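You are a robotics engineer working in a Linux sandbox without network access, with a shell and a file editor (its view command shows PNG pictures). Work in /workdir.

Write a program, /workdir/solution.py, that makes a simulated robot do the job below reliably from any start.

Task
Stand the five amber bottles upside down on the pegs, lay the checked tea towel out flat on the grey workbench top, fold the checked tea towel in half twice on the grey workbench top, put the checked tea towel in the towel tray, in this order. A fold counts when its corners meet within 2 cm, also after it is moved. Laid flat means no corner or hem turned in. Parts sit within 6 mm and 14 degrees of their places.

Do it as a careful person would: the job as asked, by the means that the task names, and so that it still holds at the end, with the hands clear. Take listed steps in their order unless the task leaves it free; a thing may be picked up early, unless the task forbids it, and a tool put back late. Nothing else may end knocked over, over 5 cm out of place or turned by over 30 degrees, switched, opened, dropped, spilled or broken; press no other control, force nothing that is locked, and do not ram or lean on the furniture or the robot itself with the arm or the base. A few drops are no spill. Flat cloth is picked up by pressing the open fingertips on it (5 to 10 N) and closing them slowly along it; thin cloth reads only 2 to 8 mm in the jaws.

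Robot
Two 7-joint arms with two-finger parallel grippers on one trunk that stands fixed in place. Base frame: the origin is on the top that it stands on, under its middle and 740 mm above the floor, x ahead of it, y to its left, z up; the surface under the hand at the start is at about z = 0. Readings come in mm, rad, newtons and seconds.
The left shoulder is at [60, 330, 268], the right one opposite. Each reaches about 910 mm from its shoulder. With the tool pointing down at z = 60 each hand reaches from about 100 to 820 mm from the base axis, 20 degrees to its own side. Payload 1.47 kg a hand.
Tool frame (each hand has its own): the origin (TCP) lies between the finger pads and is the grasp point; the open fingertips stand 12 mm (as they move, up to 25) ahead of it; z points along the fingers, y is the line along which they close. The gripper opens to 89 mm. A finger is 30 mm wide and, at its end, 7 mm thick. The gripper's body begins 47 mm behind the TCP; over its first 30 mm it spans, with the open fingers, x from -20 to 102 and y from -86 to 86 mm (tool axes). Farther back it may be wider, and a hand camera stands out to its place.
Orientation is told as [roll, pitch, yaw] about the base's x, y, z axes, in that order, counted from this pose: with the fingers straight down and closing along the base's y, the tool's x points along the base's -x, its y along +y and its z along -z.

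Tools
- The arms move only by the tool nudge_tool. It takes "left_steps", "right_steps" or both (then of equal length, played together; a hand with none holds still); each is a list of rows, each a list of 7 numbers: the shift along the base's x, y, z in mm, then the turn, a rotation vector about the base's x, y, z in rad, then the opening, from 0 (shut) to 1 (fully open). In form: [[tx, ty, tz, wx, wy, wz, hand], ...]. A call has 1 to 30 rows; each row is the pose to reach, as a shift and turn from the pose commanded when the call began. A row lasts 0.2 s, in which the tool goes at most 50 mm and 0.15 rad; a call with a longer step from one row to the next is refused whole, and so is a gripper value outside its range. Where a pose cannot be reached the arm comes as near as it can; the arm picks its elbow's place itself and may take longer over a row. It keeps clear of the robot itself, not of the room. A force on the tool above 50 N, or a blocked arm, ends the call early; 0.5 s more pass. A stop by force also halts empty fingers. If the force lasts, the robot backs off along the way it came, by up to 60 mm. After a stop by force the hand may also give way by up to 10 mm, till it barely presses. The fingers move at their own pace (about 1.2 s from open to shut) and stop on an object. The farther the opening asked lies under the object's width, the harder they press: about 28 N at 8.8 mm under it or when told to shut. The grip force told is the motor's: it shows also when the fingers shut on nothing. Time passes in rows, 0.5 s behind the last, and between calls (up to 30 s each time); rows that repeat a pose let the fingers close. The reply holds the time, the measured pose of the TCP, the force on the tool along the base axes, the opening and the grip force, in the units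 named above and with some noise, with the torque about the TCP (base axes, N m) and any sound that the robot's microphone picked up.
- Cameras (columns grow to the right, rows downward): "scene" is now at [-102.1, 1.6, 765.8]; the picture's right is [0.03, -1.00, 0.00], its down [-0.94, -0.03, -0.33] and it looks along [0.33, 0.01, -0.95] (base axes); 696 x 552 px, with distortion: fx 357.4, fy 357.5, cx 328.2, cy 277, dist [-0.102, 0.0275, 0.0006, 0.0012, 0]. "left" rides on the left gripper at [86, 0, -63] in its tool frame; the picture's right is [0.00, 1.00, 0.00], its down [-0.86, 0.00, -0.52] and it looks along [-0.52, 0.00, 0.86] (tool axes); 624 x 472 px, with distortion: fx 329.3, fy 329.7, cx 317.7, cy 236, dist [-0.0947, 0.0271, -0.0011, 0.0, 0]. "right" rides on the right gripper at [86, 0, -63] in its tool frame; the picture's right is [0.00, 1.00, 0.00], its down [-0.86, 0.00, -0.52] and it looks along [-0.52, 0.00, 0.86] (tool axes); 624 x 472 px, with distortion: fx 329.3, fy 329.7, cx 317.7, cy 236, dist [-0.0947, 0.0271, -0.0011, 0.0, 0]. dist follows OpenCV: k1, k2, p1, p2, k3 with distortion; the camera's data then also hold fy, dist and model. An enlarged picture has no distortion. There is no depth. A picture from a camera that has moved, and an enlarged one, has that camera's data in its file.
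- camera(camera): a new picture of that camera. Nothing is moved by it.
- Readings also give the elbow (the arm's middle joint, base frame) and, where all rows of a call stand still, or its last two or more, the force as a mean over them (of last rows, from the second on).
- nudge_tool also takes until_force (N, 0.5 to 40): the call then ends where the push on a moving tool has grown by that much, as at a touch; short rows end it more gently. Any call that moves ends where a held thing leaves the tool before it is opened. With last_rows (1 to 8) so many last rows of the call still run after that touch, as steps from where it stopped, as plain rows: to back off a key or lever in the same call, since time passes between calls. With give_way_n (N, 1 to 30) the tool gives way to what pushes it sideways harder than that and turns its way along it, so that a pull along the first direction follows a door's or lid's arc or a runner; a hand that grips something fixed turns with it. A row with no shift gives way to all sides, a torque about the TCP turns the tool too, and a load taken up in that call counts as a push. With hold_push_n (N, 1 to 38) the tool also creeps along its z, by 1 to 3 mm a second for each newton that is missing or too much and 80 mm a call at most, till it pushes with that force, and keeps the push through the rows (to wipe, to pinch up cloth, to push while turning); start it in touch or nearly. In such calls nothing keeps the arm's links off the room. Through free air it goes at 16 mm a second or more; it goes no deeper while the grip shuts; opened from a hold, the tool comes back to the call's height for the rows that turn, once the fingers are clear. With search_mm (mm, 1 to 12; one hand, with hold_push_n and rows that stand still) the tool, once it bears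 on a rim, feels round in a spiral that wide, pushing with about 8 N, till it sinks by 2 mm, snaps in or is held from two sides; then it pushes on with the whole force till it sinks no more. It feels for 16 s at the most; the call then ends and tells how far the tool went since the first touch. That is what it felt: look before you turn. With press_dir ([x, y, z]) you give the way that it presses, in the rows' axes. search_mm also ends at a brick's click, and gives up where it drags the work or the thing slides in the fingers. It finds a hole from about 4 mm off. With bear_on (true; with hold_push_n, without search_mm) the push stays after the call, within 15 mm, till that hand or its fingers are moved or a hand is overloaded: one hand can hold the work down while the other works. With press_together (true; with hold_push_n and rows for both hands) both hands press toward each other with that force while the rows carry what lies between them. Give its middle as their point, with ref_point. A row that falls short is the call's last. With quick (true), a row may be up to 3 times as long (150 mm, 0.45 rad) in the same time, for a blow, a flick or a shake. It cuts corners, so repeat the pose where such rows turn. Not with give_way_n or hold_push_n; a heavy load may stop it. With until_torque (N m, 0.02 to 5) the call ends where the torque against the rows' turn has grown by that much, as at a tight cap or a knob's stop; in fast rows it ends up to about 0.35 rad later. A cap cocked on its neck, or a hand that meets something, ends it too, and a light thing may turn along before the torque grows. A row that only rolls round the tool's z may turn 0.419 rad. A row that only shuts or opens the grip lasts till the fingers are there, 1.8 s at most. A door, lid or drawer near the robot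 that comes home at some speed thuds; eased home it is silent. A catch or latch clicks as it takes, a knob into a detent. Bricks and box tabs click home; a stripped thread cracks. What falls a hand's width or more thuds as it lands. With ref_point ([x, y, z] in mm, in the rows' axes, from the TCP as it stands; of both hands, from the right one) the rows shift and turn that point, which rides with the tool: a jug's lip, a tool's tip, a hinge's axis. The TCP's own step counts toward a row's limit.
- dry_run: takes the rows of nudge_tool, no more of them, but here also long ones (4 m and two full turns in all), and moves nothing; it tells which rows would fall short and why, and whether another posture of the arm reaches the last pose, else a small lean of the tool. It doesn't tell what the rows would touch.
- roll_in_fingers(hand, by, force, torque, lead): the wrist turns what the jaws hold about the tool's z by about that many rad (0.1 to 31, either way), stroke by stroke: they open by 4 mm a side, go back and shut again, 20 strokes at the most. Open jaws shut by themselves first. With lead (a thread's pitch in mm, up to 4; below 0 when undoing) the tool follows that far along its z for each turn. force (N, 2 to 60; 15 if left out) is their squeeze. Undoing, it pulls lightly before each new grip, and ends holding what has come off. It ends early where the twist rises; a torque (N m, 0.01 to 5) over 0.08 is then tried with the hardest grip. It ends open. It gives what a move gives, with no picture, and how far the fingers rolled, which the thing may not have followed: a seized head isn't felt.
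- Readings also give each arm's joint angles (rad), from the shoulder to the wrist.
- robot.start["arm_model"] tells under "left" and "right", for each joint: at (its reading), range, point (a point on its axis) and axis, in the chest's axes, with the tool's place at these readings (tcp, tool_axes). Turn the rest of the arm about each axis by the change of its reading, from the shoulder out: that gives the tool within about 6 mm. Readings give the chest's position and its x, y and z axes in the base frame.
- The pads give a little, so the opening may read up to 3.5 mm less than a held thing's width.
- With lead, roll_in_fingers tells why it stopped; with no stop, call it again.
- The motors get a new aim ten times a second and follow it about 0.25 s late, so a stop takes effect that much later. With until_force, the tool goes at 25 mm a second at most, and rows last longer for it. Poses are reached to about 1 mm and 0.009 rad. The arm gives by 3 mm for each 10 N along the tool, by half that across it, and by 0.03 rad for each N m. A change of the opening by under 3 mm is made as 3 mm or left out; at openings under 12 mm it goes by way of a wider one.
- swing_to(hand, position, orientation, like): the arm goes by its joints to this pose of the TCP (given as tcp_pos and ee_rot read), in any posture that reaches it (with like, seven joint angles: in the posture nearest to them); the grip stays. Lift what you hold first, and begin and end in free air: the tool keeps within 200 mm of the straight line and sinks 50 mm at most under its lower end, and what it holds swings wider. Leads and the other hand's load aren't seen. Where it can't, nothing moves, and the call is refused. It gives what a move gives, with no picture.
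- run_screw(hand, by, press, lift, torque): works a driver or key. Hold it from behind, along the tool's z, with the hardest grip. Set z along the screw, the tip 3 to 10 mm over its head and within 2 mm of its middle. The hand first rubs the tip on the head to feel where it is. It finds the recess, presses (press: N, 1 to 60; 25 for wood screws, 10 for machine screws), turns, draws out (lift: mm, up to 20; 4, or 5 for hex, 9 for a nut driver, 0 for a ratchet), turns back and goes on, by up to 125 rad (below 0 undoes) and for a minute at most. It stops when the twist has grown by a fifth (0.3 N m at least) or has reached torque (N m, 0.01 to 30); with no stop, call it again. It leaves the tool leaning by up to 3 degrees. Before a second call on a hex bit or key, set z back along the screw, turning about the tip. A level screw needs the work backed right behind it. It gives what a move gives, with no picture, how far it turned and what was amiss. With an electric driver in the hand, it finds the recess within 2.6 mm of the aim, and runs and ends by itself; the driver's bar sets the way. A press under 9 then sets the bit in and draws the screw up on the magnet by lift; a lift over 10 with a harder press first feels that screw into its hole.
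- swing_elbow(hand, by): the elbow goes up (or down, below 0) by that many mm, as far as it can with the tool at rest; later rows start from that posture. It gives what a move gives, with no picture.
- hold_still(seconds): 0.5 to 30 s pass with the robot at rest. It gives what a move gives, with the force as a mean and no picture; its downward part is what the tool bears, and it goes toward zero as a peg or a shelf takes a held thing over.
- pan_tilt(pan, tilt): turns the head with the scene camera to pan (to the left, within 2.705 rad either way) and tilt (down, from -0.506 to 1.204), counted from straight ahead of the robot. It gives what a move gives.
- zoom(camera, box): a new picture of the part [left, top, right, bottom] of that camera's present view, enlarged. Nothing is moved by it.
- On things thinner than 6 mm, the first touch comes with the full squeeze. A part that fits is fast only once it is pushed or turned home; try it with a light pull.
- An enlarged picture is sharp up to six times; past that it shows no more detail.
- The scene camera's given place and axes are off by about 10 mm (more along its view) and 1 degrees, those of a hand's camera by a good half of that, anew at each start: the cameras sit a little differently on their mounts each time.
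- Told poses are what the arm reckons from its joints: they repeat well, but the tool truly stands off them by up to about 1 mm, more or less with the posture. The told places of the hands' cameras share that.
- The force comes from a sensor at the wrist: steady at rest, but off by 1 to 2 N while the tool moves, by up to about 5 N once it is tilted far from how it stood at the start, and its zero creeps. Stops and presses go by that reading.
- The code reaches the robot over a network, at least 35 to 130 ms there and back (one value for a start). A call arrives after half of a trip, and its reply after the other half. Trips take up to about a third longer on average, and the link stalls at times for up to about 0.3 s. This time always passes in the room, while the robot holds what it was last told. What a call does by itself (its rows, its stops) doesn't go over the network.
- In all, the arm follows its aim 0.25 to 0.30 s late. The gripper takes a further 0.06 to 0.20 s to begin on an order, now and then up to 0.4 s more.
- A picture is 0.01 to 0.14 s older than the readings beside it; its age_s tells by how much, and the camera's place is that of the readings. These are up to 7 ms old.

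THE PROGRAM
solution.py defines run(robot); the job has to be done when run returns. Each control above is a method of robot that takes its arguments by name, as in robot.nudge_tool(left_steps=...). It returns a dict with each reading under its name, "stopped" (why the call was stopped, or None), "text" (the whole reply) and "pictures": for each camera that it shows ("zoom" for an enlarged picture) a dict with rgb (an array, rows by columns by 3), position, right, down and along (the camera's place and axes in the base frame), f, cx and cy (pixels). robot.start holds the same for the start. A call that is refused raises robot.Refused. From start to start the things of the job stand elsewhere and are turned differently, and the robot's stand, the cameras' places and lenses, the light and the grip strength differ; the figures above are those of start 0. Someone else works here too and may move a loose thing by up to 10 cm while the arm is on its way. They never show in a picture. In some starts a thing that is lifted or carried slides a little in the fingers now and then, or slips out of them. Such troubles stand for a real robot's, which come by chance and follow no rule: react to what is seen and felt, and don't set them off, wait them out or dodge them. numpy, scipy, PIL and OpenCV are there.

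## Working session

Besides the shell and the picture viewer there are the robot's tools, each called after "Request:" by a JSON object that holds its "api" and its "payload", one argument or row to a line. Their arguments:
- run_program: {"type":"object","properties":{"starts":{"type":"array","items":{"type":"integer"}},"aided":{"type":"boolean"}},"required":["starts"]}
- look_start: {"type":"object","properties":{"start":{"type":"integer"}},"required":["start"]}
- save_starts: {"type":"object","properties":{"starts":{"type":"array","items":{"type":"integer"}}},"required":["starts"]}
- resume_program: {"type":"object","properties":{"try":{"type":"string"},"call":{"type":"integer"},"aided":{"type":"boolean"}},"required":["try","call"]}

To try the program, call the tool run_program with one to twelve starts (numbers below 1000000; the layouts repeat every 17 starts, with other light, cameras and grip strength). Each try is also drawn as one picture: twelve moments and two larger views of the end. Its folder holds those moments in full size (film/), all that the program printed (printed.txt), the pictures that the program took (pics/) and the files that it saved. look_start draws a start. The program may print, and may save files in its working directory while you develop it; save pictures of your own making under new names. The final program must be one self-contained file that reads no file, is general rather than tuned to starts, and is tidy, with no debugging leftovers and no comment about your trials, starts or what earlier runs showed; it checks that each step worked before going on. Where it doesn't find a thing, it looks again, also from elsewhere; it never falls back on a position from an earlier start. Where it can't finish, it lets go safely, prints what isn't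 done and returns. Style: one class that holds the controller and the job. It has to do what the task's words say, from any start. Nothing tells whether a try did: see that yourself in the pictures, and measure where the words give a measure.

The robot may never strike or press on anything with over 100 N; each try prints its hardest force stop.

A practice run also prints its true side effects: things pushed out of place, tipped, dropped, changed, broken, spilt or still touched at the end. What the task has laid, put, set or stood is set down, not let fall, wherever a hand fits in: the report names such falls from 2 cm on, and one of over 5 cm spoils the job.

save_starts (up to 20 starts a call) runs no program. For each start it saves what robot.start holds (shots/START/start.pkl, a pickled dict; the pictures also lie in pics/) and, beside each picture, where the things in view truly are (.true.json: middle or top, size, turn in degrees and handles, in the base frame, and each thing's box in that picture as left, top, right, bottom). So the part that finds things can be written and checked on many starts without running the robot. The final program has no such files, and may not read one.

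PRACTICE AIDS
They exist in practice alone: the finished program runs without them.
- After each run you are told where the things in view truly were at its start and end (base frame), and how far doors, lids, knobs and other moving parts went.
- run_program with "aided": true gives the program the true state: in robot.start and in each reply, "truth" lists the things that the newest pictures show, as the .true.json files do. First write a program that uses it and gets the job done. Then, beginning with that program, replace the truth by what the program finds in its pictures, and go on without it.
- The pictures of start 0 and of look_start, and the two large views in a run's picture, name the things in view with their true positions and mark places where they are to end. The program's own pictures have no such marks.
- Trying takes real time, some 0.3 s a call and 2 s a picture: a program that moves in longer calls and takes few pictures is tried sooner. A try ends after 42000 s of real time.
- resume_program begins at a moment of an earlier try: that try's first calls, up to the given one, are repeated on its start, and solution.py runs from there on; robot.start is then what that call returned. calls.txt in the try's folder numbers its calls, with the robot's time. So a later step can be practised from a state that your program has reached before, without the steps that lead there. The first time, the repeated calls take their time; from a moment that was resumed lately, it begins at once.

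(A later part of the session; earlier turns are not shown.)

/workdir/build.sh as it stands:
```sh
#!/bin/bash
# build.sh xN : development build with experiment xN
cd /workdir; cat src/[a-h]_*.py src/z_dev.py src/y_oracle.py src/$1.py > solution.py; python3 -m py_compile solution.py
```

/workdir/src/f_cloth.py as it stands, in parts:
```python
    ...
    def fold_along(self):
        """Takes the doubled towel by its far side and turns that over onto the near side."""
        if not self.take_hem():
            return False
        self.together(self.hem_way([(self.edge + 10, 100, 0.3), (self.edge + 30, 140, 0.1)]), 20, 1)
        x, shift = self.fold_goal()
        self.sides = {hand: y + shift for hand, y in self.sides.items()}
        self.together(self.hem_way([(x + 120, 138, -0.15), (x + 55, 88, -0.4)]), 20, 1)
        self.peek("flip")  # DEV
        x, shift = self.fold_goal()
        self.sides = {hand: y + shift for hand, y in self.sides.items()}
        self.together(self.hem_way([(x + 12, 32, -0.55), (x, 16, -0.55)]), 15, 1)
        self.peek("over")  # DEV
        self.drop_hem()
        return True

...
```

```bash
cd /workdir && cat dev/mk.py dev/off.py dev/lg.sh dev/pn.py && cat src/a_geo.py src/b_arm.py
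```

```text
"""mk.py v|q starts : kinematic dry run of solution.py with an ideal towel"""
import sys, os; sys.path.insert(0, '/workdir/dev'); from kin import *; from lay import things
g = {}; exec(open('/workdir/solution.py').read(), g); os.chdir('/tmp'); J = g['Job']
def shot(self, tag, wide=False, y=None):
    y = self.lane; w = -1 if y > 0 else 1
    return np.array(dict(heap=[[270, -32 - 100 * (y < 0), 1]] * 4, tip=[[0, 0, 0]] * 2 + [[290, y + 70, 1]] * 2, laid=[[490, y - 130, 95]] * 3 + [[295, y + 15, 1]],
        flat=[[92, y - 154, 1], [535, y - 154, 1], [535, y + 154, 1], [92, y + 154, 1]], flat2=[[85, y - 145, 1], [535, y - 154, 1], [535, y + 154, 1], [85, y + 145, 1]],
        fold1=[[522, y - w * 100, 1], [522, y - w * 100, 1], [214, y - w * 100, 1], [214, y - w * 100, 1]], fold2=[[365, y - w * 100, 1]] * 4, lower=[[560, y - w * 100, 160]] * 2 + [[362, y - w * 100, 1]] * 2, rough=[[105, y - 145, 1], [515, y - 154, 1], [545, y + 154, 1], [105, y + 145, 1]]).get(tag, [[0, 0, 0]] * 4), float)
J.shot = shot
for k in sys.argv[2:]:
    print('==', k); m = Mock(int(k), sys.argv[1] == 'v'); m.truth = m.start['truth'] = things(int(k)); g['LOG'].clear(); g['run'](m); print('calls', m.n, 'time', round(m.t))
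import sys,pickle,time; sys.path.insert(0,'/workdir/dev'); from tag import *
from kin import Mock
exec(open('/workdir/solution.py').read())
def mkjob(k): return Job(Mock(k%17,False))
def mk(job,t):
    job.now=t['rep']
    if 'err' in t: job.camera_error[t['cam']]=t['err'].copy()
    return job.view(t['cam'],load(t))
#!/bin/bash
# lg.sh run k : the notes, stops and the moves' ends in short
grep -v "^  File\|^    [~a-z]\|   bottle \[" /workdir/runs/$1_start$2/log.txt | grep "^   \|stopped\|Error" | sed 's/the commanded pose.*far along as//; s/the force on the tool changed by as much as was asked;/FORCE/; s/ q\[.*//' | cut -c1-${3:-150}
"""pn.py run out cols width k:n,n ... : montage by call number"""
import sys, subprocess; sys.path.insert(0,'/workdir/dev')
from tag import *
run,out,cols,w=sys.argv[1:5]; fs=[]
for a in sys.argv[5:]:
    k,ns=a.split(':'); T=shots(run,k)
    for n in ns.split(','): fs+=[t['file'] for t in T if str(t.get('n'))==n or t['tag']==n]
subprocess.run(['python3','/workdir/dev/mont.py',out,cols,w,*fs])
"""Stands five bottles on the pegs of a draining rack, then spreads, folds and stows a checked tea towel.

Lengths are in mm, angles in rad, and places in the robot's base frame.
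"""
import cv2
import numpy as np
from scipy import ndimage
from scipy.optimize import least_squares
from scipy.spatial.transform import Rotation

PI = np.pi
UP = np.array([0.0, 0.0, 1.0])
HANDS = ("left", "right")
SIDE = {"left": 1, "right": -1}
OTHER = {"left": "right", "right": "left"}
BASE = {"left": np.array([60.0, 330.0]), "right": np.array([60.0, -330.0])}
DOWN = np.diag([-1.0, 1.0, -1.0])
OPEN = 88.8
SPLAY = {"left": 0.15, "right": 0.38}

BOTTLE_LENGTH, BOTTLE_RADIUS, LIP_RADIUS, NECK_RADIUS = 92.0, 17.8, 10.2, 8.7
PEG_LENGTH, PEG_RADIUS, PEG_PITCH = 56.0, 3.5, 52.0
BOARD_HEIGHT = 8.7
CAMERA_STEPS = [1, 1, 1, 0.004, 0.004, 0.004]
RACK_STEPS = [1, 1, 1, 0.01, 0.01, 0.01]


# ---------------------------------------------------------------- geometry

def unit(v):
    v = np.asarray(v, float)
    return v / np.maximum(np.linalg.norm(v, axis=-1, keepdims=True), 1e-9)


def norm(v):
    return np.linalg.norm(v, axis=-1)


def heading(v):
    return np.arctan2(v[1], v[0])


def toward(angle):
    return np.array([np.cos(angle), np.sin(angle)])


def wrap(angle):
    return (angle + PI) % (2 * PI) - PI


def turn(vector):
    return Rotation.from_rotvec(vector).as_matrix()


def turn_vector(matrix):
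    return Rotation.from_matrix(matrix).as_rotvec()


def tool_axes(yaw, lean=(0.0, 0.0)):
    """Fingers down, turned by yaw, then leaning so that they point along lean by its length."""
    return turn([lean[1], -lean[0], 0.0]) @ turn(UP * yaw) @ DOWN


def yaw_and_lean(axes):
    lean = unit(axes[:2, 2]) * np.arccos(np.clip(-axes[2, 2], -1, 1))
    return heading(-(tool_axes(0.0, lean) @ DOWN).T @ axes[:, 0]), lean


def finger_lead(width):
    """How far the fingertips stand ahead of the tool's centre at this opening."""
    return float(np.interp(width, [0, 40, 55, 70, 80, 89], [25, 24.5, 22.5, 19.3, 16, 12]))


def robust_fit(errors, guess, steps, widths=(3.0, 0.8)):
    """Least squares that gives less and less weight to outliers; steps are the unknowns' typical sizes."""
    guess, steps = np.asarray(guess, float), np.asarray(steps, float)
    x = np.full(len(guess), 100.0)
    for width in widths:
        x = least_squares(lambda x: errors(guess + (x - 100) * steps), x, loss="cauchy", f_scale=width,
                          diff_step=2e-3, max_nfev=30).x
    return guess + (x - 100) * steps


# ---------------------------------------------------------------- pictures

def corrected(view, error):
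    """The view with its camera shifted and turned on its mount."""
    mount = view["mount"]
    return dict(view, place=view["place"] + mount @ error[:3], axes=turn(mount @ error[3:]) @ view["axes"])


def project(view, points):
    q = (np.asarray(points, float) - view["place"]) @ view["axes"]
    x, y = [np.clip(q[..., i] / np.maximum(q[..., 2], 1.0), -2, 2) for i in (0, 1)]
    k1, k2, p1, p2, k3 = view["dist"]
    r = x * x + y * y
    gain = 1 + r * (k1 + r * (k2 + r * k3))
    return np.stack([x * gain + 2 * p1 * x * y + p2 * (r + 2 * x * x),
                     y * gain + 2 * p2 * x * y + p1 * (r + 2 * y * y)], -1) * view["focus"] + view["centre"]


def rays(view, pixels):
    flat = ((np.asarray(pixels, float) - view["centre"]) / view["focus"]).reshape(-1, 1, 2)
    xy = cv2.undistortPoints(flat, np.eye(3), view["dist"]).reshape(np.shape(pixels))
    return unit(np.concatenate([xy, np.ones_like(xy[..., :1])], -1) @ view["axes"].T)


def on_plane(view, pixels, z):
    ray = rays(view, pixels)
    return view["place"] + ray * (z - view["place"][2]) / np.minimum(ray[..., 2:], -0.02)


def in_picture(view, pixels, margin=0):
    return ((pixels >= margin) & (pixels <= np.array(view["rgb"].shape[1::-1]) - 1 - margin)).all(-1)


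def sample(image, pixels):
    return ndimage.map_coordinates(image, [pixels[..., 1], pixels[..., 0]], order=1, mode="nearest")


def signed_distance(mask):
    """Pixels to the mask's outline, negative inside."""
    mask = mask.astype(np.uint8)
    inside, outside = [cv2.distanceTransform(m, cv2.DIST_L2, 0) for m in (mask, 1 - mask)]
    return np.clip(np.where(mask > 0, 0.5 - inside, outside - 0.5), -200, 200)


def disc(radius):
    return cv2.getStructuringElement(cv2.MORPH_ELLIPSE, (2 * int(radius) + 1,) * 2)


def morph(mask, operation, radius):
    return cv2.morphologyEx(mask.astype(np.uint8), operation, disc(radius)) > 0


def blobs(mask, least):
    """The pixels (column, row) of each connected part with at least so many, the largest first."""
    count, labels, stats, _ = cv2.connectedComponentsWithStats(mask.astype(np.uint8))
    order = [i for i in 1 + np.argsort(-stats[1:count, 4]) if stats[i, 4] >= least]
    return [np.argwhere(labels == i)[:, ::-1].astype(float) for i in order]


def channels(rgb, blur=0.8):
    return cv2.split(cv2.GaussianBlur(rgb.astype(np.float32), (0, 0), blur) + 1.0)


def dark_mask(rgb):
    """Dark things, with their edges half way between them and what lies behind."""
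    light = np.maximum.reduce(channels(rgb, 0.7))
    return light < np.clip((cv2.erode(light, disc(3)) + cv2.dilate(light, disc(3))) / 2, 62, 112)


def peg_mask(rgb):
    r, g, b = channels(rgb, 0.7)
    green = (g - np.maximum(r, b)) / g
    return green > np.maximum(0.45 * cv2.dilate(green, disc(3)), 0.14)


def bottle_mask(rgb):
    r, g, b = channels(rgb, 1.2)
    dark = dark_mask(rgb)
    amber = dark & (r > 1.18 * g) & (r > g + 7) & (r - g > 1.6 * (g - b))
    return ndimage.binary_fill_holes(dark & morph(amber, cv2.MORPH_DILATE, 4))


def wood_mask(rgb):
    r, g, b = channels(rgb)
    return (r > 1.08 * g) & (g > 1.15 * b)


def finger_outline():
    """Points on the edges of the open fingers that the hand camera sees against the room, in tool axes."""
    y = OPEN / 2
    edges = [((10.6, y, 12), (-10.6, y, 12), 8), ((-14.6, y, 8), (-14.6, y, -12), 8),
             ((14.7, y + 7.8, 10), (14.7, y + 7.8, 1), 5), ((14.7, y + 8.9, -7), (14.7, y + 8.9, -16), 5),
             ((14.7, y + 3, 12.1), (14.7, y + 6, 12.1), 4)]
    points = np.vstack([np.linspace(*edge) for edge in edges])
    return np.vstack([points, points * [1, -1, 1]])


def lathe_outline(eye, foot, axis, sides, ends):
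    """Outline of a turned shape seen from eye; sides and ends are pairs of (distance along the axis, radius)."""
    along, radius = np.array(list(sides) + list(ends), float).T[:, :, None]
    middle = foot + along * axis
    across = unit(np.cross(axis, middle - eye))
    points = [middle[:-2] + sign * radius[:-2] * across[:-2] for sign in (1, -1)]
    for i, way in ((-2, -1), (-1, 1)):
        bulge = np.cross(axis, across[i]) * way * np.sign((middle[i] - eye) @ axis)
        points.append([middle[i] + radius[i] * (np.cos(a) * bulge + np.sin(a) * across[i]) for a in (-0.7, -0.35, 0, 0.35, 0.7)])
    return np.vstack(points)


def bottle_outline(eye, foot, axis, held=False):
    """A bottle's outline; of a held one only the part that stands clear of the fingers."""
    body = [(s, BOTTLE_RADIUS - 0.25) for s in np.linspace(36 if held else 5, 53, 6)]
    neck = [(77, NECK_RADIUS), (81, NECK_RADIUS), (87, LIP_RADIUS), (90, LIP_RADIUS)]
    points = lathe_outline(eye, foot, axis, body + neck, [(0.8, BOTTLE_RADIUS - 1), (BOTTLE_LENGTH - 0.4, LIP_RADIUS)])
    return np.delete(points, np.s_[-10:-5], 0) if held else points


def peg_outline(eye, tip, axis):
    sides = [(s - PEG_LENGTH, PEG_RADIUS) for s in (4, 13, 22, 31, 40, 48)]
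    return lathe_outline(eye, tip, axis, sides, [(-PEG_LENGTH, PEG_RADIUS), (-0.5, 1.2)])


def rack_frame(rack):
    """The five peg tips and the rack's axes (x along the row, z along the pegs) for (middle tip, yaw, lean)."""
    axes = turn([rack[5], -rack[4], 0.0]) @ turn(UP * rack[3])
    return rack[:3] + np.arange(-2, 3)[:, None] * PEG_PITCH * axes[:, 0], axes


# ---------------------------------------------------------------- the arm and the room that it needs

def arm_pose(arm, joints):
    """The tool's place and axes, and each joint's place and axis."""
    axes, shift, places, ways = np.eye(3), np.zeros(3), [], []
    for point, axis, step in zip(arm["point"], arm["axis"], turn(arm["axis"] * (joints - arm["at"])[:, None])):
        places.append(axes @ point + shift)
        ways.append(axes @ axis)
        shift, axes = shift + axes @ (point - step @ point), axes @ step
    return axes @ arm["tcp"] + shift, axes @ arm["tool_axes"], np.array(places), np.array(ways)


def arm_follow(arm, joints, place, axes):
    """The nearest joint angles for a tool pose, and how far they miss it."""
    for _ in range(40):
        tcp, tool, places, ways = arm_pose(arm, joints)
        miss = np.r_[(place - tcp) / 300, turn_vector(axes @ tool.T)]
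        if norm(miss) < 3e-3:
            break
        slope = np.vstack([np.cross(ways, tcp - places).T / 300, ways.T])
        step = slope.T @ np.linalg.solve(slope @ slope.T + 1e-3 * np.eye(6), miss)
        joints = joints + step * min(1.0, 0.2 / np.abs(step).max())
    return joints, 300 * norm(miss)


def elbow_room(arm, joints):
    """How many mm the upper arm keeps from the room behind the robot."""
    return arm_pose(arm, joints)[2][2:4, 0].min() + 135


def arm_margin(arm, joints):
    """Roughly how many mm a posture keeps from the joint limits, the arm's own column and the room behind it."""
    tcp, tool, places, _ = arm_pose(arm, joints)
    limits = 300 * np.minimum(joints - arm["range"][:, 0], arm["range"][:, 1] - joints).min() - 15
    hand = np.vstack([tcp - np.outer([0, 100, 180, 250], tool[:, 2]), places[5]])
    column = np.minimum(*[segment_distance(hand, places[1], end).min() for end in (places[1] * [1, 1, 0], places[2])])
    return min(limits, column - 135, elbow_room(arm, joints))


def usual_posture(hand, place, axes):
    azimuth = heading(place[:2] - BASE[hand])
    twist = (yaw_and_lean(axes)[0] - azimuth) % (2 * PI) - PI
    return np.array([-SIDE[hand] * azimuth, -0.3, 0.0, 2.2, 0.0, 1.3, SIDE[hand] * twist])


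def segment_distance(points, start, end):
    way = end - start
    share = np.clip((points - start) @ way / max(way @ way, 1e-9), 0, 1)
    return norm(points - start - share[..., None] * way)


def hand_balls(width):
    """Balls (x, y, z, radius) in tool axes that cover the hand; the first twelve are the fingers."""
    y = width / 2
    fingers = [(x, side * (y + 4.5), z, 4.5) for x in (-11, 11) for side in (1, -1) for z in (20, 0, -20)]
    pairs = [(0, y + 16, -38, 18), (0, y + 22, -62, 20), (0, 18, -62, 20), (0, 22, -105, 38), (0, 18, -140, 40),
             (82, 8, -66, 20), (94, 8, -78, 20)]
    single = [(-45, 0, -115, 20), (50, 0, -105, 25), (0, 0, -190, 50), (0, 0, -250, 55)]
    return np.array(fingers + [(x, side * y, z, r) for x, y, z, r in pairs for side in (1, -1)] + single, float)


def clearance(place, axes, width, rack, bottles):
    """The least gap between the hand and the rack, the bottles (foot, axis) and what lies on the top."""
    balls = hand_balls(width)
    points = place + balls[:, :3] @ axes.T
    tips, frame = rack_frame(rack)
    block = np.abs((points - tips[2]) @ frame + [0, 0, PEG_LENGTH + 15]) - [135, 35, 15]
    gaps = [norm(np.maximum(block, 0))] + [segment_distance(points, t, t - PEG_LENGTH * frame[:, 2]) - PEG_RADIUS for t in tips]
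    for foot, axis in bottles:
        gaps.append(segment_distance(points, foot + 8 * axis, foot + 52 * axis) - BOTTLE_RADIUS)
        gaps.append(segment_distance(points, foot + 60 * axis, foot + 88 * axis) - LIP_RADIUS)
    away = norm(points[:, None, :2] - np.array([*tips, *[foot for foot, _ in bottles]])[:, :2]).min(1)
    gaps = np.min(gaps, 0) - balls[:, 3]
    floor = points[:, 2] - balls[:, 3] - np.interp(away, [130, 190], [16, 70])
    return min(gaps[:12].min() + 6, gaps[12:].min(), floor[12:].min())


def grasp_pose(foot, axis, tilt):
    """The hand over a lying bottle's foot, its fingers tilted toward the neck and its camera on that side."""
    axes = tool_axes(heading(axis) + PI, tilt * axis[:2])
    corner = foot + axis * (6 + 10 * np.tan(tilt)) - 9 * UP
    return corner - axes @ [-14.5, 0, 24.0], axes


def peg_pose(held, tip, along, approach):
    """The hand that stands a held bottle (foot and axis in tool axes) on a peg, pointing toward approach."""
    foot, axis = held
    ahead = np.r_[toward(approach), 0.0]
    across = unit(np.cross(along, ahead))
    closing = unit([0, 1, 0] - axis[1] * axis)
    axes = np.c_[-along, across, np.cross(-along, across)] @ np.c_[axis, closing, np.cross(axis, closing)].T
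    return tip + along * (BOTTLE_LENGTH - PEG_LENGTH) - axes @ foot, axes
```

```bash
cd /workdir && python3 - <<'E'
import re
p='src/f_cloth.py'; s=open(p).read()
s=s.replace("[(x + 120, 138, -0.15), (x + 55, 88, -0.4)]","[(x + 120, 138, -0.05), (x + 55, 88, -0.15)]").replace("[(x + 12, 32, -0.55), (x, 16, -0.55)]","[(x + 12, 32, -0.25), (x, 16, -0.25)]")
open(p,'w').write(s)
E
./build.sh x3 && timeout 500 python3 dev/mk.py q 13 9 5 3 2 7 12 0 1 8 11 14 15 2>&1 | cut -c1-200 | tail -60; cat dev/kin.py | head -80
```

```text
== 13
66 {'FAST left': 12} l[236, -35, 36] r[500, -35, 36]
67 {'FAST left': 3} l[236, -35, 111] r[500, -35, 111]
calls 129 time 246
== 9
66 {'FAST left': 11} l[236, -50, 36] r[500, -50, 36]
calls 129 time 246
== 5
66 {'FAST left': 11} l[236, -50, 36] r[500, -50, 36]
68 {'FAST left': 0} l[330, 175, 250] r[500, -95, 270]
calls 129 time 245
== 3
66 {'FAST left': 11} l[236, -45, 36] r[500, -45, 36]
calls 129 time 246
== 2
66 {'FAST left': 12} l[236, -31, 36] r[500, -31, 36]
67 {'FAST left': 3} l[236, -31, 111] r[500, -31, 111]
calls 129 time 245
== 7
66 {'FAST left': 11} l[236, -42, 36] r[500, -42, 36]
calls 129 time 245
== 12
66 {'FAST left': 11} l[236, -50, 36] r[500, -50, 36]
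calls 129 time 245
== 0
calls 129 time 245
== 1
calls 129 time 243
== 8
68 {'FAST right': 0} l[500, 103, 270] r[330, -167, 250]
calls 129 time 243
== 11
calls 129 time 242
== 14
calls 129 time 243
== 15
68 {'GAP': (13, 'wrist', 'wrist')} l[236, 227, 262] r[500, 227, 262]
69 {'GAP': (15, 'wrist', 'wrist')} l[236, 7, 36] r[500, 7, 36]
calls 132 time 262
import numpy as np, pickle
from scipy.spatial.transform import Rotation as Rot
class Arm:
    def __init__(s, m, chest):
        s.at = np.array(m['at']); s.lim = np.array(m['range']); s.pt = np.array(m['point']) + chest; s.ax = np.array(m['axis'])
        s.ax /= np.linalg.norm(s.ax, axis=1)[:, None]
        s.tcp = np.array(m['tcp']) + chest; s.R = Rot.from_matrix(np.array(m['tool_axes']).T).as_matrix()
    def fk(s, q):
        R = np.eye(3); t = np.zeros(3); P = []; A = []
        for p, a, d in zip(s.pt, s.ax, q - s.at):
            P.append(R @ p + t); A.append(R @ a)
            K = np.array([[0, -a[2], a[1]], [a[2], 0, -a[0]], [-a[1], a[0], 0]]); M = np.eye(3) + np.sin(d) * K + (1 - np.cos(d)) * K @ K
            t = R @ (p - M @ p) + t; R = R @ M
        return R @ s.tcp + t, R @ s.R, np.array(P), np.array(A)
    def ik(s, q, p, R, W=np.ones(7)):
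        q = np.array(q, float)
        for i in range(60):
            t, M, P, A = s.fk(q)
            e = np.r_[(p - t) / 300, Rot.from_matrix(R @ M.T).as_rotvec()]
            if np.abs(e).max() < 1e-3: break
            J = np.vstack([np.cross(A, t - P).T / 300, A.T]) * W
            free = np.ones(7)
            for _ in range(2):
                Jf = J * free
                d = W * free * (Jf.T @ np.linalg.solve(Jf @ Jf.T + 1e-3 * np.eye(6), e))
                hit = ((q + d < s.lim[:, 0] + .02) & (d < 0)) | ((q + d > s.lim[:, 1] - .02) & (d > 0))
                if not hit.any(): break
                free[hit] = 0
            q = np.clip(q + d * min(1, 0.1 / np.abs(d).max()), s.lim[:, 0], s.lim[:, 1])
        return q, np.linalg.norm(e[:3]) * 300, np.linalg.norm(e[3:])
def seg_dist(a, b, c, d):
    t = np.linspace(0, 1, 9)[:, None]
    return np.linalg.norm((a + (b - a) * t)[:, None] - (c + (d - c) * t)[None], axis=2).min()
def caps(arm, q):
    t, R, P, A = arm.fk(q); z = R[:, 2]; x = R[:, 0]; y = R[:, 1]
    return [('fing', t + 15 * z, t - 40 * z, 30), ('link', t - 55 * z - 45 * y, t - 55 * z + 45 * y, 25), ('body', t - 85 * z, t - 240 * z, 52), ('cam', t + 86 * x - 63 * z, t + 40 * x - 130 * z, 22), ('wrist', t - 247 * z, P[5], 60), ('fore', P[5], P[3], 60), ('upper', P[3], P[1], 60), ('base', P[1] * [1, 1, 0], P[1], 60)]
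class Mock:
    """kinematics only"""
    class Refused(Exception): pass
    def __init__(s, k, verbose=True):
        s.start = pickle.load(open(f'/workdir/shots/{k}/start.pkl', 'rb')); s.v = verbose
        import json; s.truth = json.load(open(f'/workdir/shots/{k}/pics/000_scene.true.json'))['things']; s.start['truth'] = s.truth
        s.arm = {h: Arm(s.start['arm_model'][h], np.array(s.start['chest position'])) for h in ('left', 'right')}
        s.q = {h: np.array(s.start[h + '_joint angles']) for h in s.arm}; s.w = {h: 88.8 for h in s.arm}; s.t = 0; s.n = 0
    def rep(s, **k):
        r = dict(stopped=None, text='', time=s.t, pictures={}, truth=s.truth)
        for h in s.arm:
            t, R, P, A = s.arm[h].fk(s.q[h])
            r.update({h + '_tcp_pos': t.round(1).tolist(), h + '_ee_rot': Rot.from_matrix(R @ np.diag([-1., 1, -1])).as_euler('xyz').round(3).tolist(), h + '_ft_force': [0, 0, 0], h + '_gripper_width': s.w[h], h + '_elbow': P[3].round().tolist(), h + '_joint angles': s.q[h].round(3).tolist()})
        r.update(k); return r
    def nudge_tool(s, left_steps=None, right_steps=None, **kw):
        s.n += 1; rows = {h: r for h, r in (('left', left_steps), ('right', right_steps)) if r}; org = {h: s.arm[h].fk(s.q[h])[:2] for h in rows}
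        notes = {}; gap = (1e9,); eb = 1e9
        for i in range(len(next(iter(rows.values())))):
            for h in rows:
                r = np.array(rows[h][i]); pr = np.array(rows[h][i - 1]) if i else np.zeros(7)
                if np.linalg.norm(r[:3] - pr[:3]) > (150 if kw.get('quick') else 50) or (Rot.from_rotvec(r[3:6]) * Rot.from_rotvec(pr[3:6]).inv()).magnitude() > 0.15: notes['STEP'] = i
                q0 = s.q[h]; s.q[h], ep, er = s.arm[h].ik(s.q[h], org[h][0] + r[:3], Rot.from_rotvec(r[3:6]).as_matrix() @ org[h][1]); s.w[h] = max(3, r[6] * 88.8)
                if ep > 2 or er > .02: notes.setdefault('SHORT ' + h, (i, round(ep), round(er, 2)))
                if np.abs(s.q[h] - q0).max() > 0.45: notes.setdefault('FAST ' + h, i)
                if (np.minimum(s.q[h] - s.arm[h].lim[:, 0], s.arm[h].lim[:, 1] - s.q[h]) < 0.05).any(): notes.setdefault('LIMIT ' + h, (i, int(np.argmin(np.minimum(s.q[h] - s.arm[h].lim[:, 0], s.arm[h].lim[:, 1] - s.q[h]))) + 1))
                eb = min(eb, s.arm[h].fk(s.q[h])[2][3][0])
            gap = min(gap, min((round(seg_dist(a[1], a[2], b[1], b[2]) - a[3] - b[3]), a[0], b[0]) for a in caps(s.arm['left'], s.q['left']) for b in caps(s.arm['right'], s.q['right'])))
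            s.t += 0.2
        s.t += 0.6; r = s.rep()
        if gap[0] < 25: notes['GAP'] = gap
        if eb < -100: notes['ELBOW'] = round(eb)
        if s.v or notes: print(s.n, notes, *[h[0] + str(np.round(r[h + '_tcp_pos']).astype(int).tolist()) + (str(np.round(r[h + '_joint angles'], 2).tolist()) if s.v else '') for h in rows])
        return r
    def camera(s, camera): s.n += 1; return s.rep(pictures={camera: s.start['pictures'][camera]})
    def zoom(s, camera, box): s.n += 1; return s.rep(pictures={'zoom': s.start['pictures'][camera]})
    def hold_still(s, seconds): s.n += 1; return s.rep()
    def pan_tilt(s, **k): s.n += 1; return s.rep()
    def swing_to(s, hand, position, orientation, like):
        s.n += 1; R = Rot.from_euler('xyz', orientation).as_matrix() @ np.diag([-1., 1, -1])
        s.q[hand], ep, er = s.arm[hand].ik(like, np.array(position), R); s.t += 3
        if s.v or ep > 2: print(s.n, 'swing', hand, round(ep), np.round(like, 2), s.q[hand].round(2))
        return s.rep()
```

Request:
{"api": "run_program", "payload": {
  "starts": [13,9,5,3,2,7,12,0,1,8,11,14],
  "aided": true
}}

```text
start 13: the program ran to its end; ended at 262 s after 144 calls; force stops 0; side effects: none; picture: runs/020_start13/film.png
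truly, at the start (base frame, mm): draining rack middle [227.0, -244.0, 52.0], turned -95.0 degrees; amber bottle middle [378.0, -404.0, 27.0], turned 82.0 degrees; amber bottle middle [386.0, -350.0, 27.0], turned 82.0 degrees; amber bottle middle [393.0, -298.0, 27.0], turned 82.0 degrees; amber bottle middle [401.0, -247.0, 27.0], turned 82.0 degrees; amber bottle middle [407.0, -198.0, 27.0], turned 82.0 degrees; checked tea towel middle [261.0, 110.0, 19.0], its own corners [[270.0, -32.0, 1.0], [325.0, 89.0, 2.0], [210.0, 199.0, 1.0], [190.0, 66.0, 1.0]], 27% lying open; grey workbench top top [123.0, 28.0, 0.0], turned 90.0 degrees; towel tray top [345.0, 426.0, 4.0], turned 91.0 degrees; rinsing board middle [320.0, -289.0, 8.0], turned 82.0 degrees; towel tray middle [345.0, 426.0, 13.0], turned 91.0 degrees
truly, at the end (base frame, mm): draining rack middle [227.0, -244.0, 52.0], turned -95.0 degrees; amber bottle middle [378.0, -404.0, 27.0], turned 82.0 degrees; amber bottle middle [386.0, -350.0, 27.0], turned 82.0 degrees; amber bottle middle [393.0, -298.0, 27.0], turned 82.0 degrees; amber bottle middle [401.0, -247.0, 27.0], turned 82.0 degrees; amber bottle middle [407.0, -198.0, 27.0], turned 82.0 degrees; checked tea towel middle [385.0, 428.0, 7.0], its own corners [[307.0, 541.0, 7.0], [327.0, 537.0, 11.0], [318.0, 536.0, 5.0], [314.0, 544.0, 8.0]], 27% lying open; grey workbench top top [123.0, 28.0, 0.0], turned 90.0 degrees; towel tray top [345.0, 426.0, 4.0], turned 91.0 degrees; towel tray middle [345.0, 426.0, 13.0], turned 91.0 degrees; rinsing board middle [320.0, -289.0, 8.0], turned 82.0 degrees

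start 9: the program ran to its end; ended at 276 s after 144 calls; force stops 0; side effects: none; picture: runs/020_start9/film.png
truly, at the start (base frame, mm): draining rack middle [281.0, -339.0, 52.0], turned 104.0 degrees; amber bottle middle [456.0, -404.0, 27.0], turned 94.0 degrees; amber bottle middle [452.0, -349.0, 27.0], turned 94.0 degrees; amber bottle middle [448.0, -297.0, 27.0], turned 94.0 degrees; amber bottle middle [444.0, -245.0, 27.0], turned 94.0 degrees; amber bottle middle [441.0, -196.0, 27.0], turned 94.0 degrees; checked tea towel middle [261.0, 110.0, 19.0], its own corners [[270.0, -32.0, 1.0], [325.0, 89.0, 2.0], [210.0, 199.0, 1.0], [190.0, 66.0, 1.0]], 27% lying open; grey workbench top top [123.0, 28.0, 0.0], turned 90.0 degrees; towel tray top [347.0, 418.0, 4.0], turned 92.0 degrees; rinsing board middle [374.0, -304.0, 8.0], turned 94.0 degrees
truly, at the end (base frame, mm): draining rack middle [281.0, -339.0, 52.0], turned 104.0 degrees; amber bottle middle [456.0, -404.0, 27.0], turned 94.0 degrees; amber bottle middle [452.0, -349.0, 27.0], turned 94.0 degrees; amber bottle middle [448.0, -297.0, 27.0], turned 94.0 degrees; amber bottle middle [444.0, -245.0, 27.0], turned 94.0 degrees; amber bottle middle [441.0, -196.0, 27.0], turned 94.0 degrees; checked tea towel middle [390.0, 419.0, 7.0], its own corners [[305.0, 528.0, 6.0], [325.0, 528.0, 10.0], [315.0, 519.0, 5.0], [307.0, 526.0, 5.0]], 27% lying open; grey workbench top top [123.0, 28.0, 0.0], turned 90.0 degrees; towel tray top [347.0, 418.0, 4.0], turned 92.0 degrees; towel tray middle [347.0, 418.0, 13.0], turned 92.0 degrees; rinsing board middle [374.0, -304.0, 8.0], turned 94.0 degrees

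start 5: the program ran to its end; ended at 70 s after 30 calls; force stops 0; side effects: tea towel is still touched; picture: runs/020_start5/film.png
truly, at the start (base frame, mm): draining rack middle [228.0, -278.0, 52.0], turned 76.0 degrees; amber bottle middle [409.0, -381.0, 27.0], turned 88.0 degrees; amber bottle middle [411.0, -326.0, 27.0], turned 88.0 degrees; amber bottle middle [413.0, -274.0, 27.0], turned 88.0 degrees; amber bottle middle [414.0, -222.0, 27.0], turned 88.0 degrees; amber bottle middle [416.0, -173.0, 27.0], turned 88.0 degrees; checked tea towel middle [261.0, 110.0, 19.0], its own corners [[270.0, -32.0, 1.0], [325.0, 89.0, 2.0], [210.0, 199.0, 1.0], [190.0, 66.0, 1.0]], 27% lying open; grey workbench top top [123.0, 28.0, 0.0], turned 90.0 degrees; towel tray top [348.0, 367.0, 4.0], turned 87.0 degrees; rinsing board middle [339.0, -273.0, 8.0], turned 88.0 degrees; towel tray middle [348.0, 367.0, 13.0], turned 87.0 degrees
truly, at the end (base frame, mm): draining rack middle [228.0, -278.0, 52.0], turned 76.0 degrees; amber bottle middle [409.0, -381.0, 27.0], turned 88.0 degrees; amber bottle middle [411.0, -326.0, 27.0], turned 88.0 degrees; amber bottle middle [413.0, -274.0, 27.0], turned 88.0 degrees; amber bottle middle [414.0, -222.0, 27.0], turned 88.0 degrees; amber bottle middle [416.0, -173.0, 27.0], turned 88.0 degrees; checked tea towel middle [447.0, 128.0, 25.0], its own corners [[481.0, -54.0, 63.0], [301.0, 240.0, 18.0], [473.0, 377.0, 6.0], [333.0, 29.0, 1.0]], 41% lying open; grey workbench top top [123.0, 28.0, 0.0], turned 90.0 degrees; towel tray top [348.0, 367.0, 4.0], turned 87.0 degrees; rinsing board middle [339.0, -273.0, 8.0], turned 88.0 degrees; towel tray middle [348.0, 367.0, 13.0],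 turned 87.0 degrees

start 3: the program ran to its end; ended at 67 s after 30 calls; force stops 0; side effects: tea towel is still touched; picture: runs/020_start3/film.png
truly, at the start (base frame, mm): draining rack middle [264.0, -240.0, 52.0], turned 164.0 degrees; amber bottle middle [453.0, -377.0, 27.0], turned 87.0 degrees; amber bottle middle [456.0, -322.0, 27.0], turned 87.0 degrees; amber bottle middle [459.0, -270.0, 27.0], turned 87.0 degrees; amber bottle middle [462.0, -218.0, 27.0], turned 87.0 degrees; amber bottle middle [465.0, -169.0, 27.0], turned 87.0 degrees; checked tea towel middle [261.0, 110.0, 19.0], its own corners [[270.0, -32.0, 1.0], [325.0, 89.0, 2.0], [210.0, 199.0, 1.0], [190.0, 66.0, 1.0]], 27% lying open; grey workbench top top [123.0, 28.0, 0.0], turned 90.0 degrees; towel tray top [324.0, 399.0, 4.0], turned 91.0 degrees; rinsing board middle [385.0, -267.0, 8.0], turned 87.0 degrees; towel tray middle [324.0, 399.0, 13.0], turned 91.0 degrees
truly, at the end (base frame, mm): draining rack middle [264.0, -240.0, 52.0], turned 164.0 degrees; amber bottle middle [453.0, -377.0, 27.0], turned 87.0 degrees; amber bottle middle [456.0, -322.0, 27.0], turned 87.0 degrees; amber bottle middle [459.0, -270.0, 27.0], turned 87.0 degrees; amber bottle middle [462.0, -218.0, 27.0], turned 87.0 degrees; amber bottle middle [465.0, -169.0, 27.0], turned 87.0 degrees; checked tea towel middle [444.0, 121.0, 21.0], its own corners [[481.0, -50.0, 63.0], [322.0, 241.0, 1.0], [454.0, 371.0, 5.0], [326.0, -4.0, 1.0]], 38% lying open; grey workbench top top [123.0, 28.0, 0.0], turned 90.0 degrees; towel tray top [324.0, 399.0, 4.0], turned 91.0 degrees; rinsing board middle [385.0, -267.0, 8.0], turned 87.0 degrees; towel tray middle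 [324.0, 399.0, 13.0], turned 91.0 degrees

start 2: the program ran to its end; ended at 73 s after 30 calls; force stops 0; side effects: tea towel is still touched; picture: runs/020_start2/film.png
truly, at the start (base frame, mm): draining rack middle [308.0, -229.0, 52.0], turned -98.0 degrees; amber bottle middle [415.0, -406.0, 27.0], turned 82.0 degrees; amber bottle middle [423.0, -351.0, 27.0], turned 82.0 degrees; amber bottle middle [431.0, -300.0, 27.0], turned 82.0 degrees; amber bottle middle [438.0, -248.0, 27.0], turned 82.0 degrees; amber bottle middle [445.0, -200.0, 27.0], turned 82.0 degrees; checked tea towel middle [261.0, 110.0, 19.0], its own corners [[270.0, -32.0, 1.0], [325.0, 89.0, 2.0], [211.0, 198.0, 1.0], [190.0, 63.0, 1.0]], 27% lying open; grey workbench top top [123.0, 28.0, 0.0], turned 90.0 degrees; towel tray top [348.0, 373.0, 4.0], turned 94.0 degrees; rinsing board middle [357.0, -290.0, 8.0], turned 82.0 degrees; towel tray middle [348.0, 373.0, 13.0], turned 94.0 degrees
truly, at the end (base frame, mm): draining rack middle [308.0, -229.0, 52.0], turned -98.0 degrees; amber bottle middle [415.0, -406.0, 27.0], turned 82.0 degrees; amber bottle middle [423.0, -351.0, 27.0], turned 82.0 degrees; amber bottle middle [431.0, -300.0, 27.0], turned 82.0 degrees; amber bottle middle [438.0, -248.0, 27.0], turned 82.0 degrees; amber bottle middle [445.0, -200.0, 27.0], turned 82.0 degrees; checked tea towel middle [437.0, 154.0, 22.0], its own corners [[482.0, -24.0, 51.0], [364.0, 229.0, 10.0], [467.0, 419.0, 5.0], [336.0, 66.0, 1.0]], 41% lying open; grey workbench top top [123.0, 28.0, 0.0], turned 90.0 degrees; towel tray top [348.0, 373.0, 4.0], turned 94.0 degrees; towel tray middle [348.0, 373.0, 13.0], turned 94.0 degrees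; rinsing board middle [357.0, -290.0, 8.0], turned 82.0 degrees

start 7: the program ran to its end; ended at 91 s after 39 calls; force stops 0; side effects: none; picture: runs/020_start7/film.png
truly, at the start (base frame, mm): draining rack middle [299.0, -253.0, 52.0], turned 112.0 degrees; amber bottle middle [445.0, -392.0, 27.0], turned 96.0 degrees; amber bottle middle [440.0, -337.0, 27.0], turned 96.0 degrees; amber bottle middle [435.0, -285.0, 27.0], turned 96.0 degrees; amber bottle middle [430.0, -233.0, 27.0], turned 96.0 degrees; amber bottle middle [425.0, -185.0, 27.0], turned 96.0 degrees; checked tea towel middle [261.0, 110.0, 19.0], its own corners [[270.0, -32.0, 1.0], [325.0, 89.0, 2.0], [210.0, 199.0, 1.0], [190.0, 66.0, 1.0]], 27% lying open; grey workbench top top [123.0, 28.0, 0.0], turned 90.0 degrees; towel tray top [360.0, 373.0, 4.0], turned 87.0 degrees; rinsing board middle [361.0, -294.0, 8.0], turned 96.0 degrees; towel tray middle [360.0, 373.0, 13.0], turned 87.0 degrees
truly, at the end (base frame, mm): draining rack middle [299.0, -253.0, 52.0], turned 112.0 degrees; amber bottle middle [445.0, -392.0, 27.0], turned 96.0 degrees; amber bottle middle [440.0, -337.0, 27.0], turned 96.0 degrees; amber bottle middle [435.0, -285.0, 27.0], turned 96.0 degrees; amber bottle middle [430.0, -233.0, 27.0], turned 96.0 degrees; amber bottle middle [425.0, -185.0, 27.0], turned 96.0 degrees; checked tea towel middle [308.0, 85.0, 3.0], its own corners [[113.0, -93.0, 7.0], [554.0, -28.0, 1.0], [491.0, 234.0, 45.0], [92.0, 207.0, 1.0]], 91% lying open; grey workbench top top [123.0, 28.0, 0.0], turned 90.0 degrees; towel tray top [360.0, 373.0, 4.0], turned 87.0 degrees; towel tray middle [360.0, 373.0, 13.0], turned 87.0 degrees;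 rinsing board middle [361.0, -294.0, 8.0], turned 96.0 degrees

start 12: the program ran to its end; ended at 69 s after 30 calls; force stops 0; side effects: tea towel is still touched; picture: runs/020_start12/film.png
truly, at the start (base frame, mm): draining rack middle [369.0, -359.0, 52.0], turned -86.0 degrees; amber bottle middle [464.0, -373.0, 27.0], turned 94.0 degrees; amber bottle middle [460.0, -318.0, 27.0], turned 94.0 degrees; amber bottle middle [457.0, -266.0, 27.0], turned 94.0 degrees; amber bottle middle [453.0, -214.0, 27.0], turned 94.0 degrees; amber bottle middle [450.0, -165.0, 27.0], turned 94.0 degrees; checked tea towel middle [261.0, 110.0, 19.0], its own corners [[270.0, -32.0, 1.0], [325.0, 89.0, 2.0], [210.0, 199.0, 1.0], [190.0, 66.0, 1.0]], 27% lying open; grey workbench top top [123.0, 28.0, 0.0], turned 90.0 degrees; towel tray top [354.0, 383.0, 4.0], turned 95.0 degrees; rinsing board middle [383.0, -272.0, 8.0], turned 94.0 degrees; towel tray middle [354.0, 383.0, 13.0], turned 95.0 degrees
truly, at the end (base frame, mm): draining rack middle [369.0, -359.0, 52.0], turned -86.0 degrees; amber bottle middle [464.0, -373.0, 27.0], turned 94.0 degrees; amber bottle middle [460.0, -318.0, 27.0], turned 94.0 degrees; amber bottle middle [457.0, -266.0, 27.0], turned 94.0 degrees; amber bottle middle [453.0, -214.0, 27.0], turned 94.0 degrees; amber bottle middle [450.0, -165.0, 27.0], turned 94.0 degrees; checked tea towel middle [448.0, 138.0, 24.0], its own corners [[474.0, -30.0, 61.0], [408.0, 294.0, 5.0], [476.0, 360.0, 5.0], [332.0, -27.0, 1.0]], 40% lying open; grey workbench top top [123.0, 28.0, 0.0], turned 90.0 degrees; towel tray top [354.0, 383.0, 4.0], turned 95.0 degrees; rinsing board middle [383.0, -272.0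, 8.0], turned 94.0 degrees; towel tray middle [354.0, 383.0, 13.0], turned 95.0 degrees

start 0: the program ran to its end; ended at 51 s after 21 calls; force stops 0; side effects: tea towel is still touched; picture: runs/020_start0/film.png
truly, at the start (base frame, mm): draining rack middle [277.0, -320.0, 52.0], turned -101.0 degrees; amber bottle middle [452.0, -396.0, 27.0], turned 91.0 degrees; amber bottle middle [451.0, -341.0, 27.0], turned 91.0 degrees; amber bottle middle [450.0, -289.0, 27.0], turned 91.0 degrees; amber bottle middle [449.0, -237.0, 27.0], turned 91.0 degrees; amber bottle middle [448.0, -188.0, 27.0], turned 91.0 degrees; checked tea towel middle [263.0, 110.0, 23.0], its own corners [[270.0, -31.0, 1.0], [325.0, 90.0, 2.0], [213.0, 196.0, 16.0], [191.0, 89.0, 1.0]], 26% lying open; grey workbench top top [123.0, 28.0, 0.0], turned 90.0 degrees; towel tray top [328.0, 337.0, 4.0], turned 106.0 degrees; rinsing board middle [376.0, -292.0, 8.0], turned 91.0 degrees; towel tray middle [328.0, 337.0, 13.0], turned 106.0 degrees
truly, at the end (base frame, mm): draining rack middle [277.0, -320.0, 52.0], turned -101.0 degrees; amber bottle middle [452.0, -396.0, 27.0], turned 91.0 degrees; amber bottle middle [451.0, -341.0, 27.0], turned 91.0 degrees; amber bottle middle [450.0, -289.0, 27.0], turned 91.0 degrees; amber bottle middle [449.0, -237.0, 27.0], turned 91.0 degrees; amber bottle middle [448.0, -188.0, 27.0], turned 91.0 degrees; checked tea towel middle [535.0, -92.0, 129.0], its own corners [[581.0, -153.0, 288.0], [511.0, -129.0, 14.0], [434.0, -9.0, 7.0], [543.0, -145.0, 81.0]], 11% lying open; grey workbench top top [123.0, 28.0, 0.0], turned 90.0 degrees; towel tray top [328.0, 337.0, 4.0], turned 106.0 degrees;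 rinsing board middle [376.0, -292.0, 8.0], turned 91.0 degrees; towel tray middle [328.0, 337.0, 13.0], turned 106.0 degrees
ep, rest, **{hand: [pose[hand] for pose in poses] for hand in HANDS})
    ~~~~~~~^^^^^^^^^^^^^^^^^^^^^^^^^^^^^^^^^^^^^^^^^^^^^^^^^^^^^^^^^^^^^^^^^^^^^^^^
  File "solution.py", line 411, in go
    raise RuntimeError("a move ended early: %s" % self.now["stopped"])
RuntimeError: a move ended early: stopped in row 3 (left hand): the held thing left the tool; the commanded pose is now the measured one

start 1: the program ran to its end; ended at 67 s after 30 calls; force stops 0; side effects: tea towel is still touched; picture: runs/020_start1/film.png
truly, at the start (base frame, mm): draining rack middle [242.0, -357.0, 49.0], turned -90.0 degrees; amber bottle middle [464.0, -487.0, 27.0], turned 91.0 degrees; amber bottle middle [462.0, -432.0, 27.0], turned 91.0 degrees; amber bottle middle [461.0, -380.0, 27.0], turned 91.0 degrees; amber bottle middle [460.0, -328.0, 27.0], turned 91.0 degrees; amber bottle middle [459.0, -279.0, 27.0], turned 91.0 degrees; checked tea towel middle [263.0, 8.0, 21.0], its own corners [[270.0, -131.0, 1.0], [324.0, -11.0, 2.0], [210.0, 95.0, 1.0], [187.0, -40.0, 6.0]], 25% lying open; grey workbench top top [123.0, -72.0, 0.0], turned 90.0 degrees; towel tray top [302.0, 237.0, 4.0], turned 82.0 degrees; painted t-shirt middle [160.0, -656.0, 32.0], its own corners (two of the hem, then the upper outer ends) [[239.0, -652.0, 1.0], [167.0, -660.0, 1.0], [111.0, -558.0, 1.0], [215.0, -733.0, 1.0]], the middle of its top edge [76.0, -634.0, 5.0], 21% lying open
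truly, at the end (base frame, mm): draining rack middle [242.0, -357.0, 49.0], turned -90.0 degrees; amber bottle middle [464.0, -487.0, 27.0], turned 91.0 degrees; amber bottle middle [462.0, -432.0, 27.0], turned 91.0 degrees; amber bottle middle [461.0, -380.0, 27.0], turned 91.0 degrees; amber bottle middle [460.0, -328.0, 27.0], turned 91.0 degrees; amber bottle middle [459.0, -279.0, 27.0], turned 91.0 degrees; checked tea towel middle [450.0, 1.0, 23.0], its own corners [[479.0, -172.0, 66.0], [303.0, 105.0, 21.0], [478.0, 263.0, 1.0], [338.0, -104.0, 1.0]], 41% lying open; grey workbench top top [123.0, -72.0, 0.0], turned 90.0 degrees; towel tray top [302.0, 237.0, 4.0], turned 82.0 degrees; rinsing board middle [387.0, -383.0, 8.0], turned 91.0 degrees; towel tray middle [302.0, 237.0, 13.0], turned 82.0 degrees

start 8: the program ran to its end; ended at 65 s after 30 calls; force stops 0; side effects: tea towel is still touched; picture: runs/020_start8/film.png
truly, at the start (base frame, mm): draining rack middle [240.0, -384.0, 50.0], turned -96.0 degrees; amber bottle middle [453.0, -493.0, 27.0], turned 91.0 degrees; amber bottle middle [452.0, -438.0, 27.0], turned 91.0 degrees; amber bottle middle [451.0, -386.0, 27.0], turned 91.0 degrees; amber bottle middle [450.0, -334.0, 27.0], turned 91.0 degrees; amber bottle middle [449.0, -285.0, 27.0], turned 91.0 degrees; checked tea towel middle [261.0, 10.0, 19.0], its own corners [[270.0, -132.0, 1.0], [325.0, -11.0, 2.0], [210.0, 99.0, 1.0], [189.0, -33.0, 1.0]], 27% lying open; grey workbench top top [123.0, -72.0, 0.0], turned 90.0 degrees; towel tray top [307.0, 286.0, 4.0], turned 85.0 degrees; rinsing board middle [377.0, -389.0, 8.0], turned 91.0 degrees
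truly, at the end (base frame, mm): draining rack middle [240.0, -384.0, 50.0], turned -96.0 degrees; amber bottle middle [453.0, -493.0, 27.0], turned 91.0 degrees; amber bottle middle [452.0, -438.0, 27.0], turned 91.0 degrees; amber bottle middle [451.0, -386.0, 27.0], turned 91.0 degrees; amber bottle middle [450.0, -334.0, 27.0], turned 91.0 degrees; amber bottle middle [449.0, -285.0, 27.0], turned 91.0 degrees; checked tea towel middle [448.0, 32.0, 20.0], its own corners [[477.0, -151.0, 66.0], [294.0, 157.0, 21.0], [521.0, 279.0, 17.0], [366.0, -95.0, 1.0]], 44% lying open; grey workbench top top [123.0, -72.0, 0.0], turned 90.0 degrees; towel tray top [307.0, 286.0, 4.0], turned 85.0 degrees; rinsing board middle [377.0, -389.0, 8.0], turned 91.0 degrees; towel tray middle [307.0, 286.0, 13.0], turned 85.0 degrees

start 11: the program ran to its end; ended at 64 s after 30 calls; force stops 0; side effects: tea towel is still touched; picture: runs/020_start11/film.png
truly, at the start (base frame, mm): draining rack middle [240.0, -349.0, 52.0], turned 56.0 degrees; amber bottle middle [411.0, -487.0, 27.0], turned 78.0 degrees; amber bottle middle [422.0, -433.0, 27.0], turned 78.0 degrees; amber bottle middle [432.0, -382.0, 27.0], turned 78.0 degrees; amber bottle middle [443.0, -332.0, 27.0], turned 78.0 degrees; amber bottle middle [453.0, -284.0, 27.0], turned 78.0 degrees; checked tea towel middle [261.0, 10.0, 19.0], its own corners [[270.0, -132.0, 1.0], [325.0, -11.0, 2.0], [210.0, 98.0, 1.0], [189.0, -33.0, 1.0]], 27% lying open; grey workbench top top [123.0, -72.0, 0.0], turned 90.0 degrees; towel tray top [309.0, 267.0, 4.0], turned 91.0 degrees; rinsing board middle [360.0, -369.0, 8.0], turned 78.0 degrees; painted t-shirt middle [160.0,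 -656.0, 32.0], its own corners (two of the hem, then the upper outer ends) [[239.0, -652.0, 1.0], [167.0, -660.0, 1.0], [111.0, -558.0, 1.0], [215.0, -733.0, 1.0]], the middle of its top edge [76.0, -634.0, 5.0], 21% lying open; towel tray middle [309.0, 267.0, 13.0], turned 91.0 degrees
truly, at the end (base frame, mm): draining rack middle [240.0, -349.0, 52.0], turned 56.0 degrees; amber bottle middle [411.0, -487.0, 27.0], turned 78.0 degrees; amber bottle middle [422.0, -433.0, 27.0], turned 78.0 degrees; amber bottle middle [432.0, -382.0, 27.0], turned 78.0 degrees; amber bottle middle [443.0, -332.0, 27.0], turned 78.0 degrees; amber bottle middle [453.0, -284.0, 27.0], turned 78.0 degrees; checked tea towel middle [448.0, 37.0, 23.0], its own corners [[483.0, -145.0, 64.0], [348.0, 139.0, 23.0], [520.0, 294.0, 1.0], [354.0, -68.0, 1.0]], 42% lying open; grey workbench top top [123.0, -72.0, 0.0], turned 90.0 degrees; towel tray top [309.0, 267.0, 4.0], turned 91.0 degrees; rinsing board middle [360.0, -369.0, 8.0], turned 78.0 degrees; towel tray middle [309.0, 267.0, 13.0], turned 91.0 degrees

start 14: the program ran to its end; ended at 68 s after 30 calls; force stops 0; side effects: tea towel is still touched; picture: runs/020_start14/film.png
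truly, at the start (base frame, mm): draining rack middle [292.0, -387.0, 52.0], turned -103.0 degrees; amber bottle middle [437.0, -467.0, 27.0], turned 90.0 degrees; amber bottle middle [437.0, -413.0, 27.0], turned 90.0 degrees; amber bottle middle [437.0, -361.0, 27.0], turned 90.0 degrees; amber bottle middle [437.0, -309.0, 27.0], turned 90.0 degrees; amber bottle middle [437.0, -259.0, 27.0], turned 90.0 degrees; checked tea towel middle [261.0, 10.0, 19.0], its own corners [[270.0, -132.0, 1.0], [325.0, -11.0, 2.0], [210.0, 99.0, 1.0], [189.0, -33.0, 1.0]], 27% lying open; grey workbench top top [123.0, -72.0, 0.0], turned 90.0 degrees; towel tray top [318.0, 278.0, 4.0], turned 94.0 degrees; rinsing board middle [363.0, -362.0, 8.0], turned 90.0 degrees; painted t-shirt middle [160.0, -656.0, 32.0], its own corners (two of the hem, then the upper outer ends) [[239.0, -652.0, 1.0], [167.0, -660.0, 1.0], [111.0, -558.0, 1.0], [215.0, -733.0, 1.0]], the middle of its top edge [76.0, -634.0, 5.0], 21% lying open; towel tray middle [318.0, 278.0, 13.0], turned 94.0 degrees
truly, at the end (base frame, mm): draining rack middle [292.0, -387.0, 52.0], turned -103.0 degrees; amber bottle middle [437.0, -467.0, 27.0], turned 90.0 degrees; amber bottle middle [437.0, -413.0, 27.0], turned 90.0 degrees; amber bottle middle [437.0, -361.0, 27.0], turned 90.0 degrees; amber bottle middle [437.0, -309.0, 27.0], turned 90.0 degrees; amber bottle middle [437.0, -259.0, 27.0], turned 90.0 degrees; checked tea towel middle [440.0, 28.0, 17.0], its own corners [[483.0, -162.0, 55.0], [271.0, 118.0, 3.0], [491.0, 292.0, 2.0], [335.0, -61.0, 1.0]], 48% lying open; grey workbench top top [123.0, -72.0, 0.0], turned 90.0 degrees; towel tray top [318.0, 278.0, 4.0], turned 94.0 degrees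; rinsing board middle [363.0, -362.0, 8.0], turned 90.0 degrees; towel tray middle [318.0, 278.0, 13.0], turned 94.0 degrees
```

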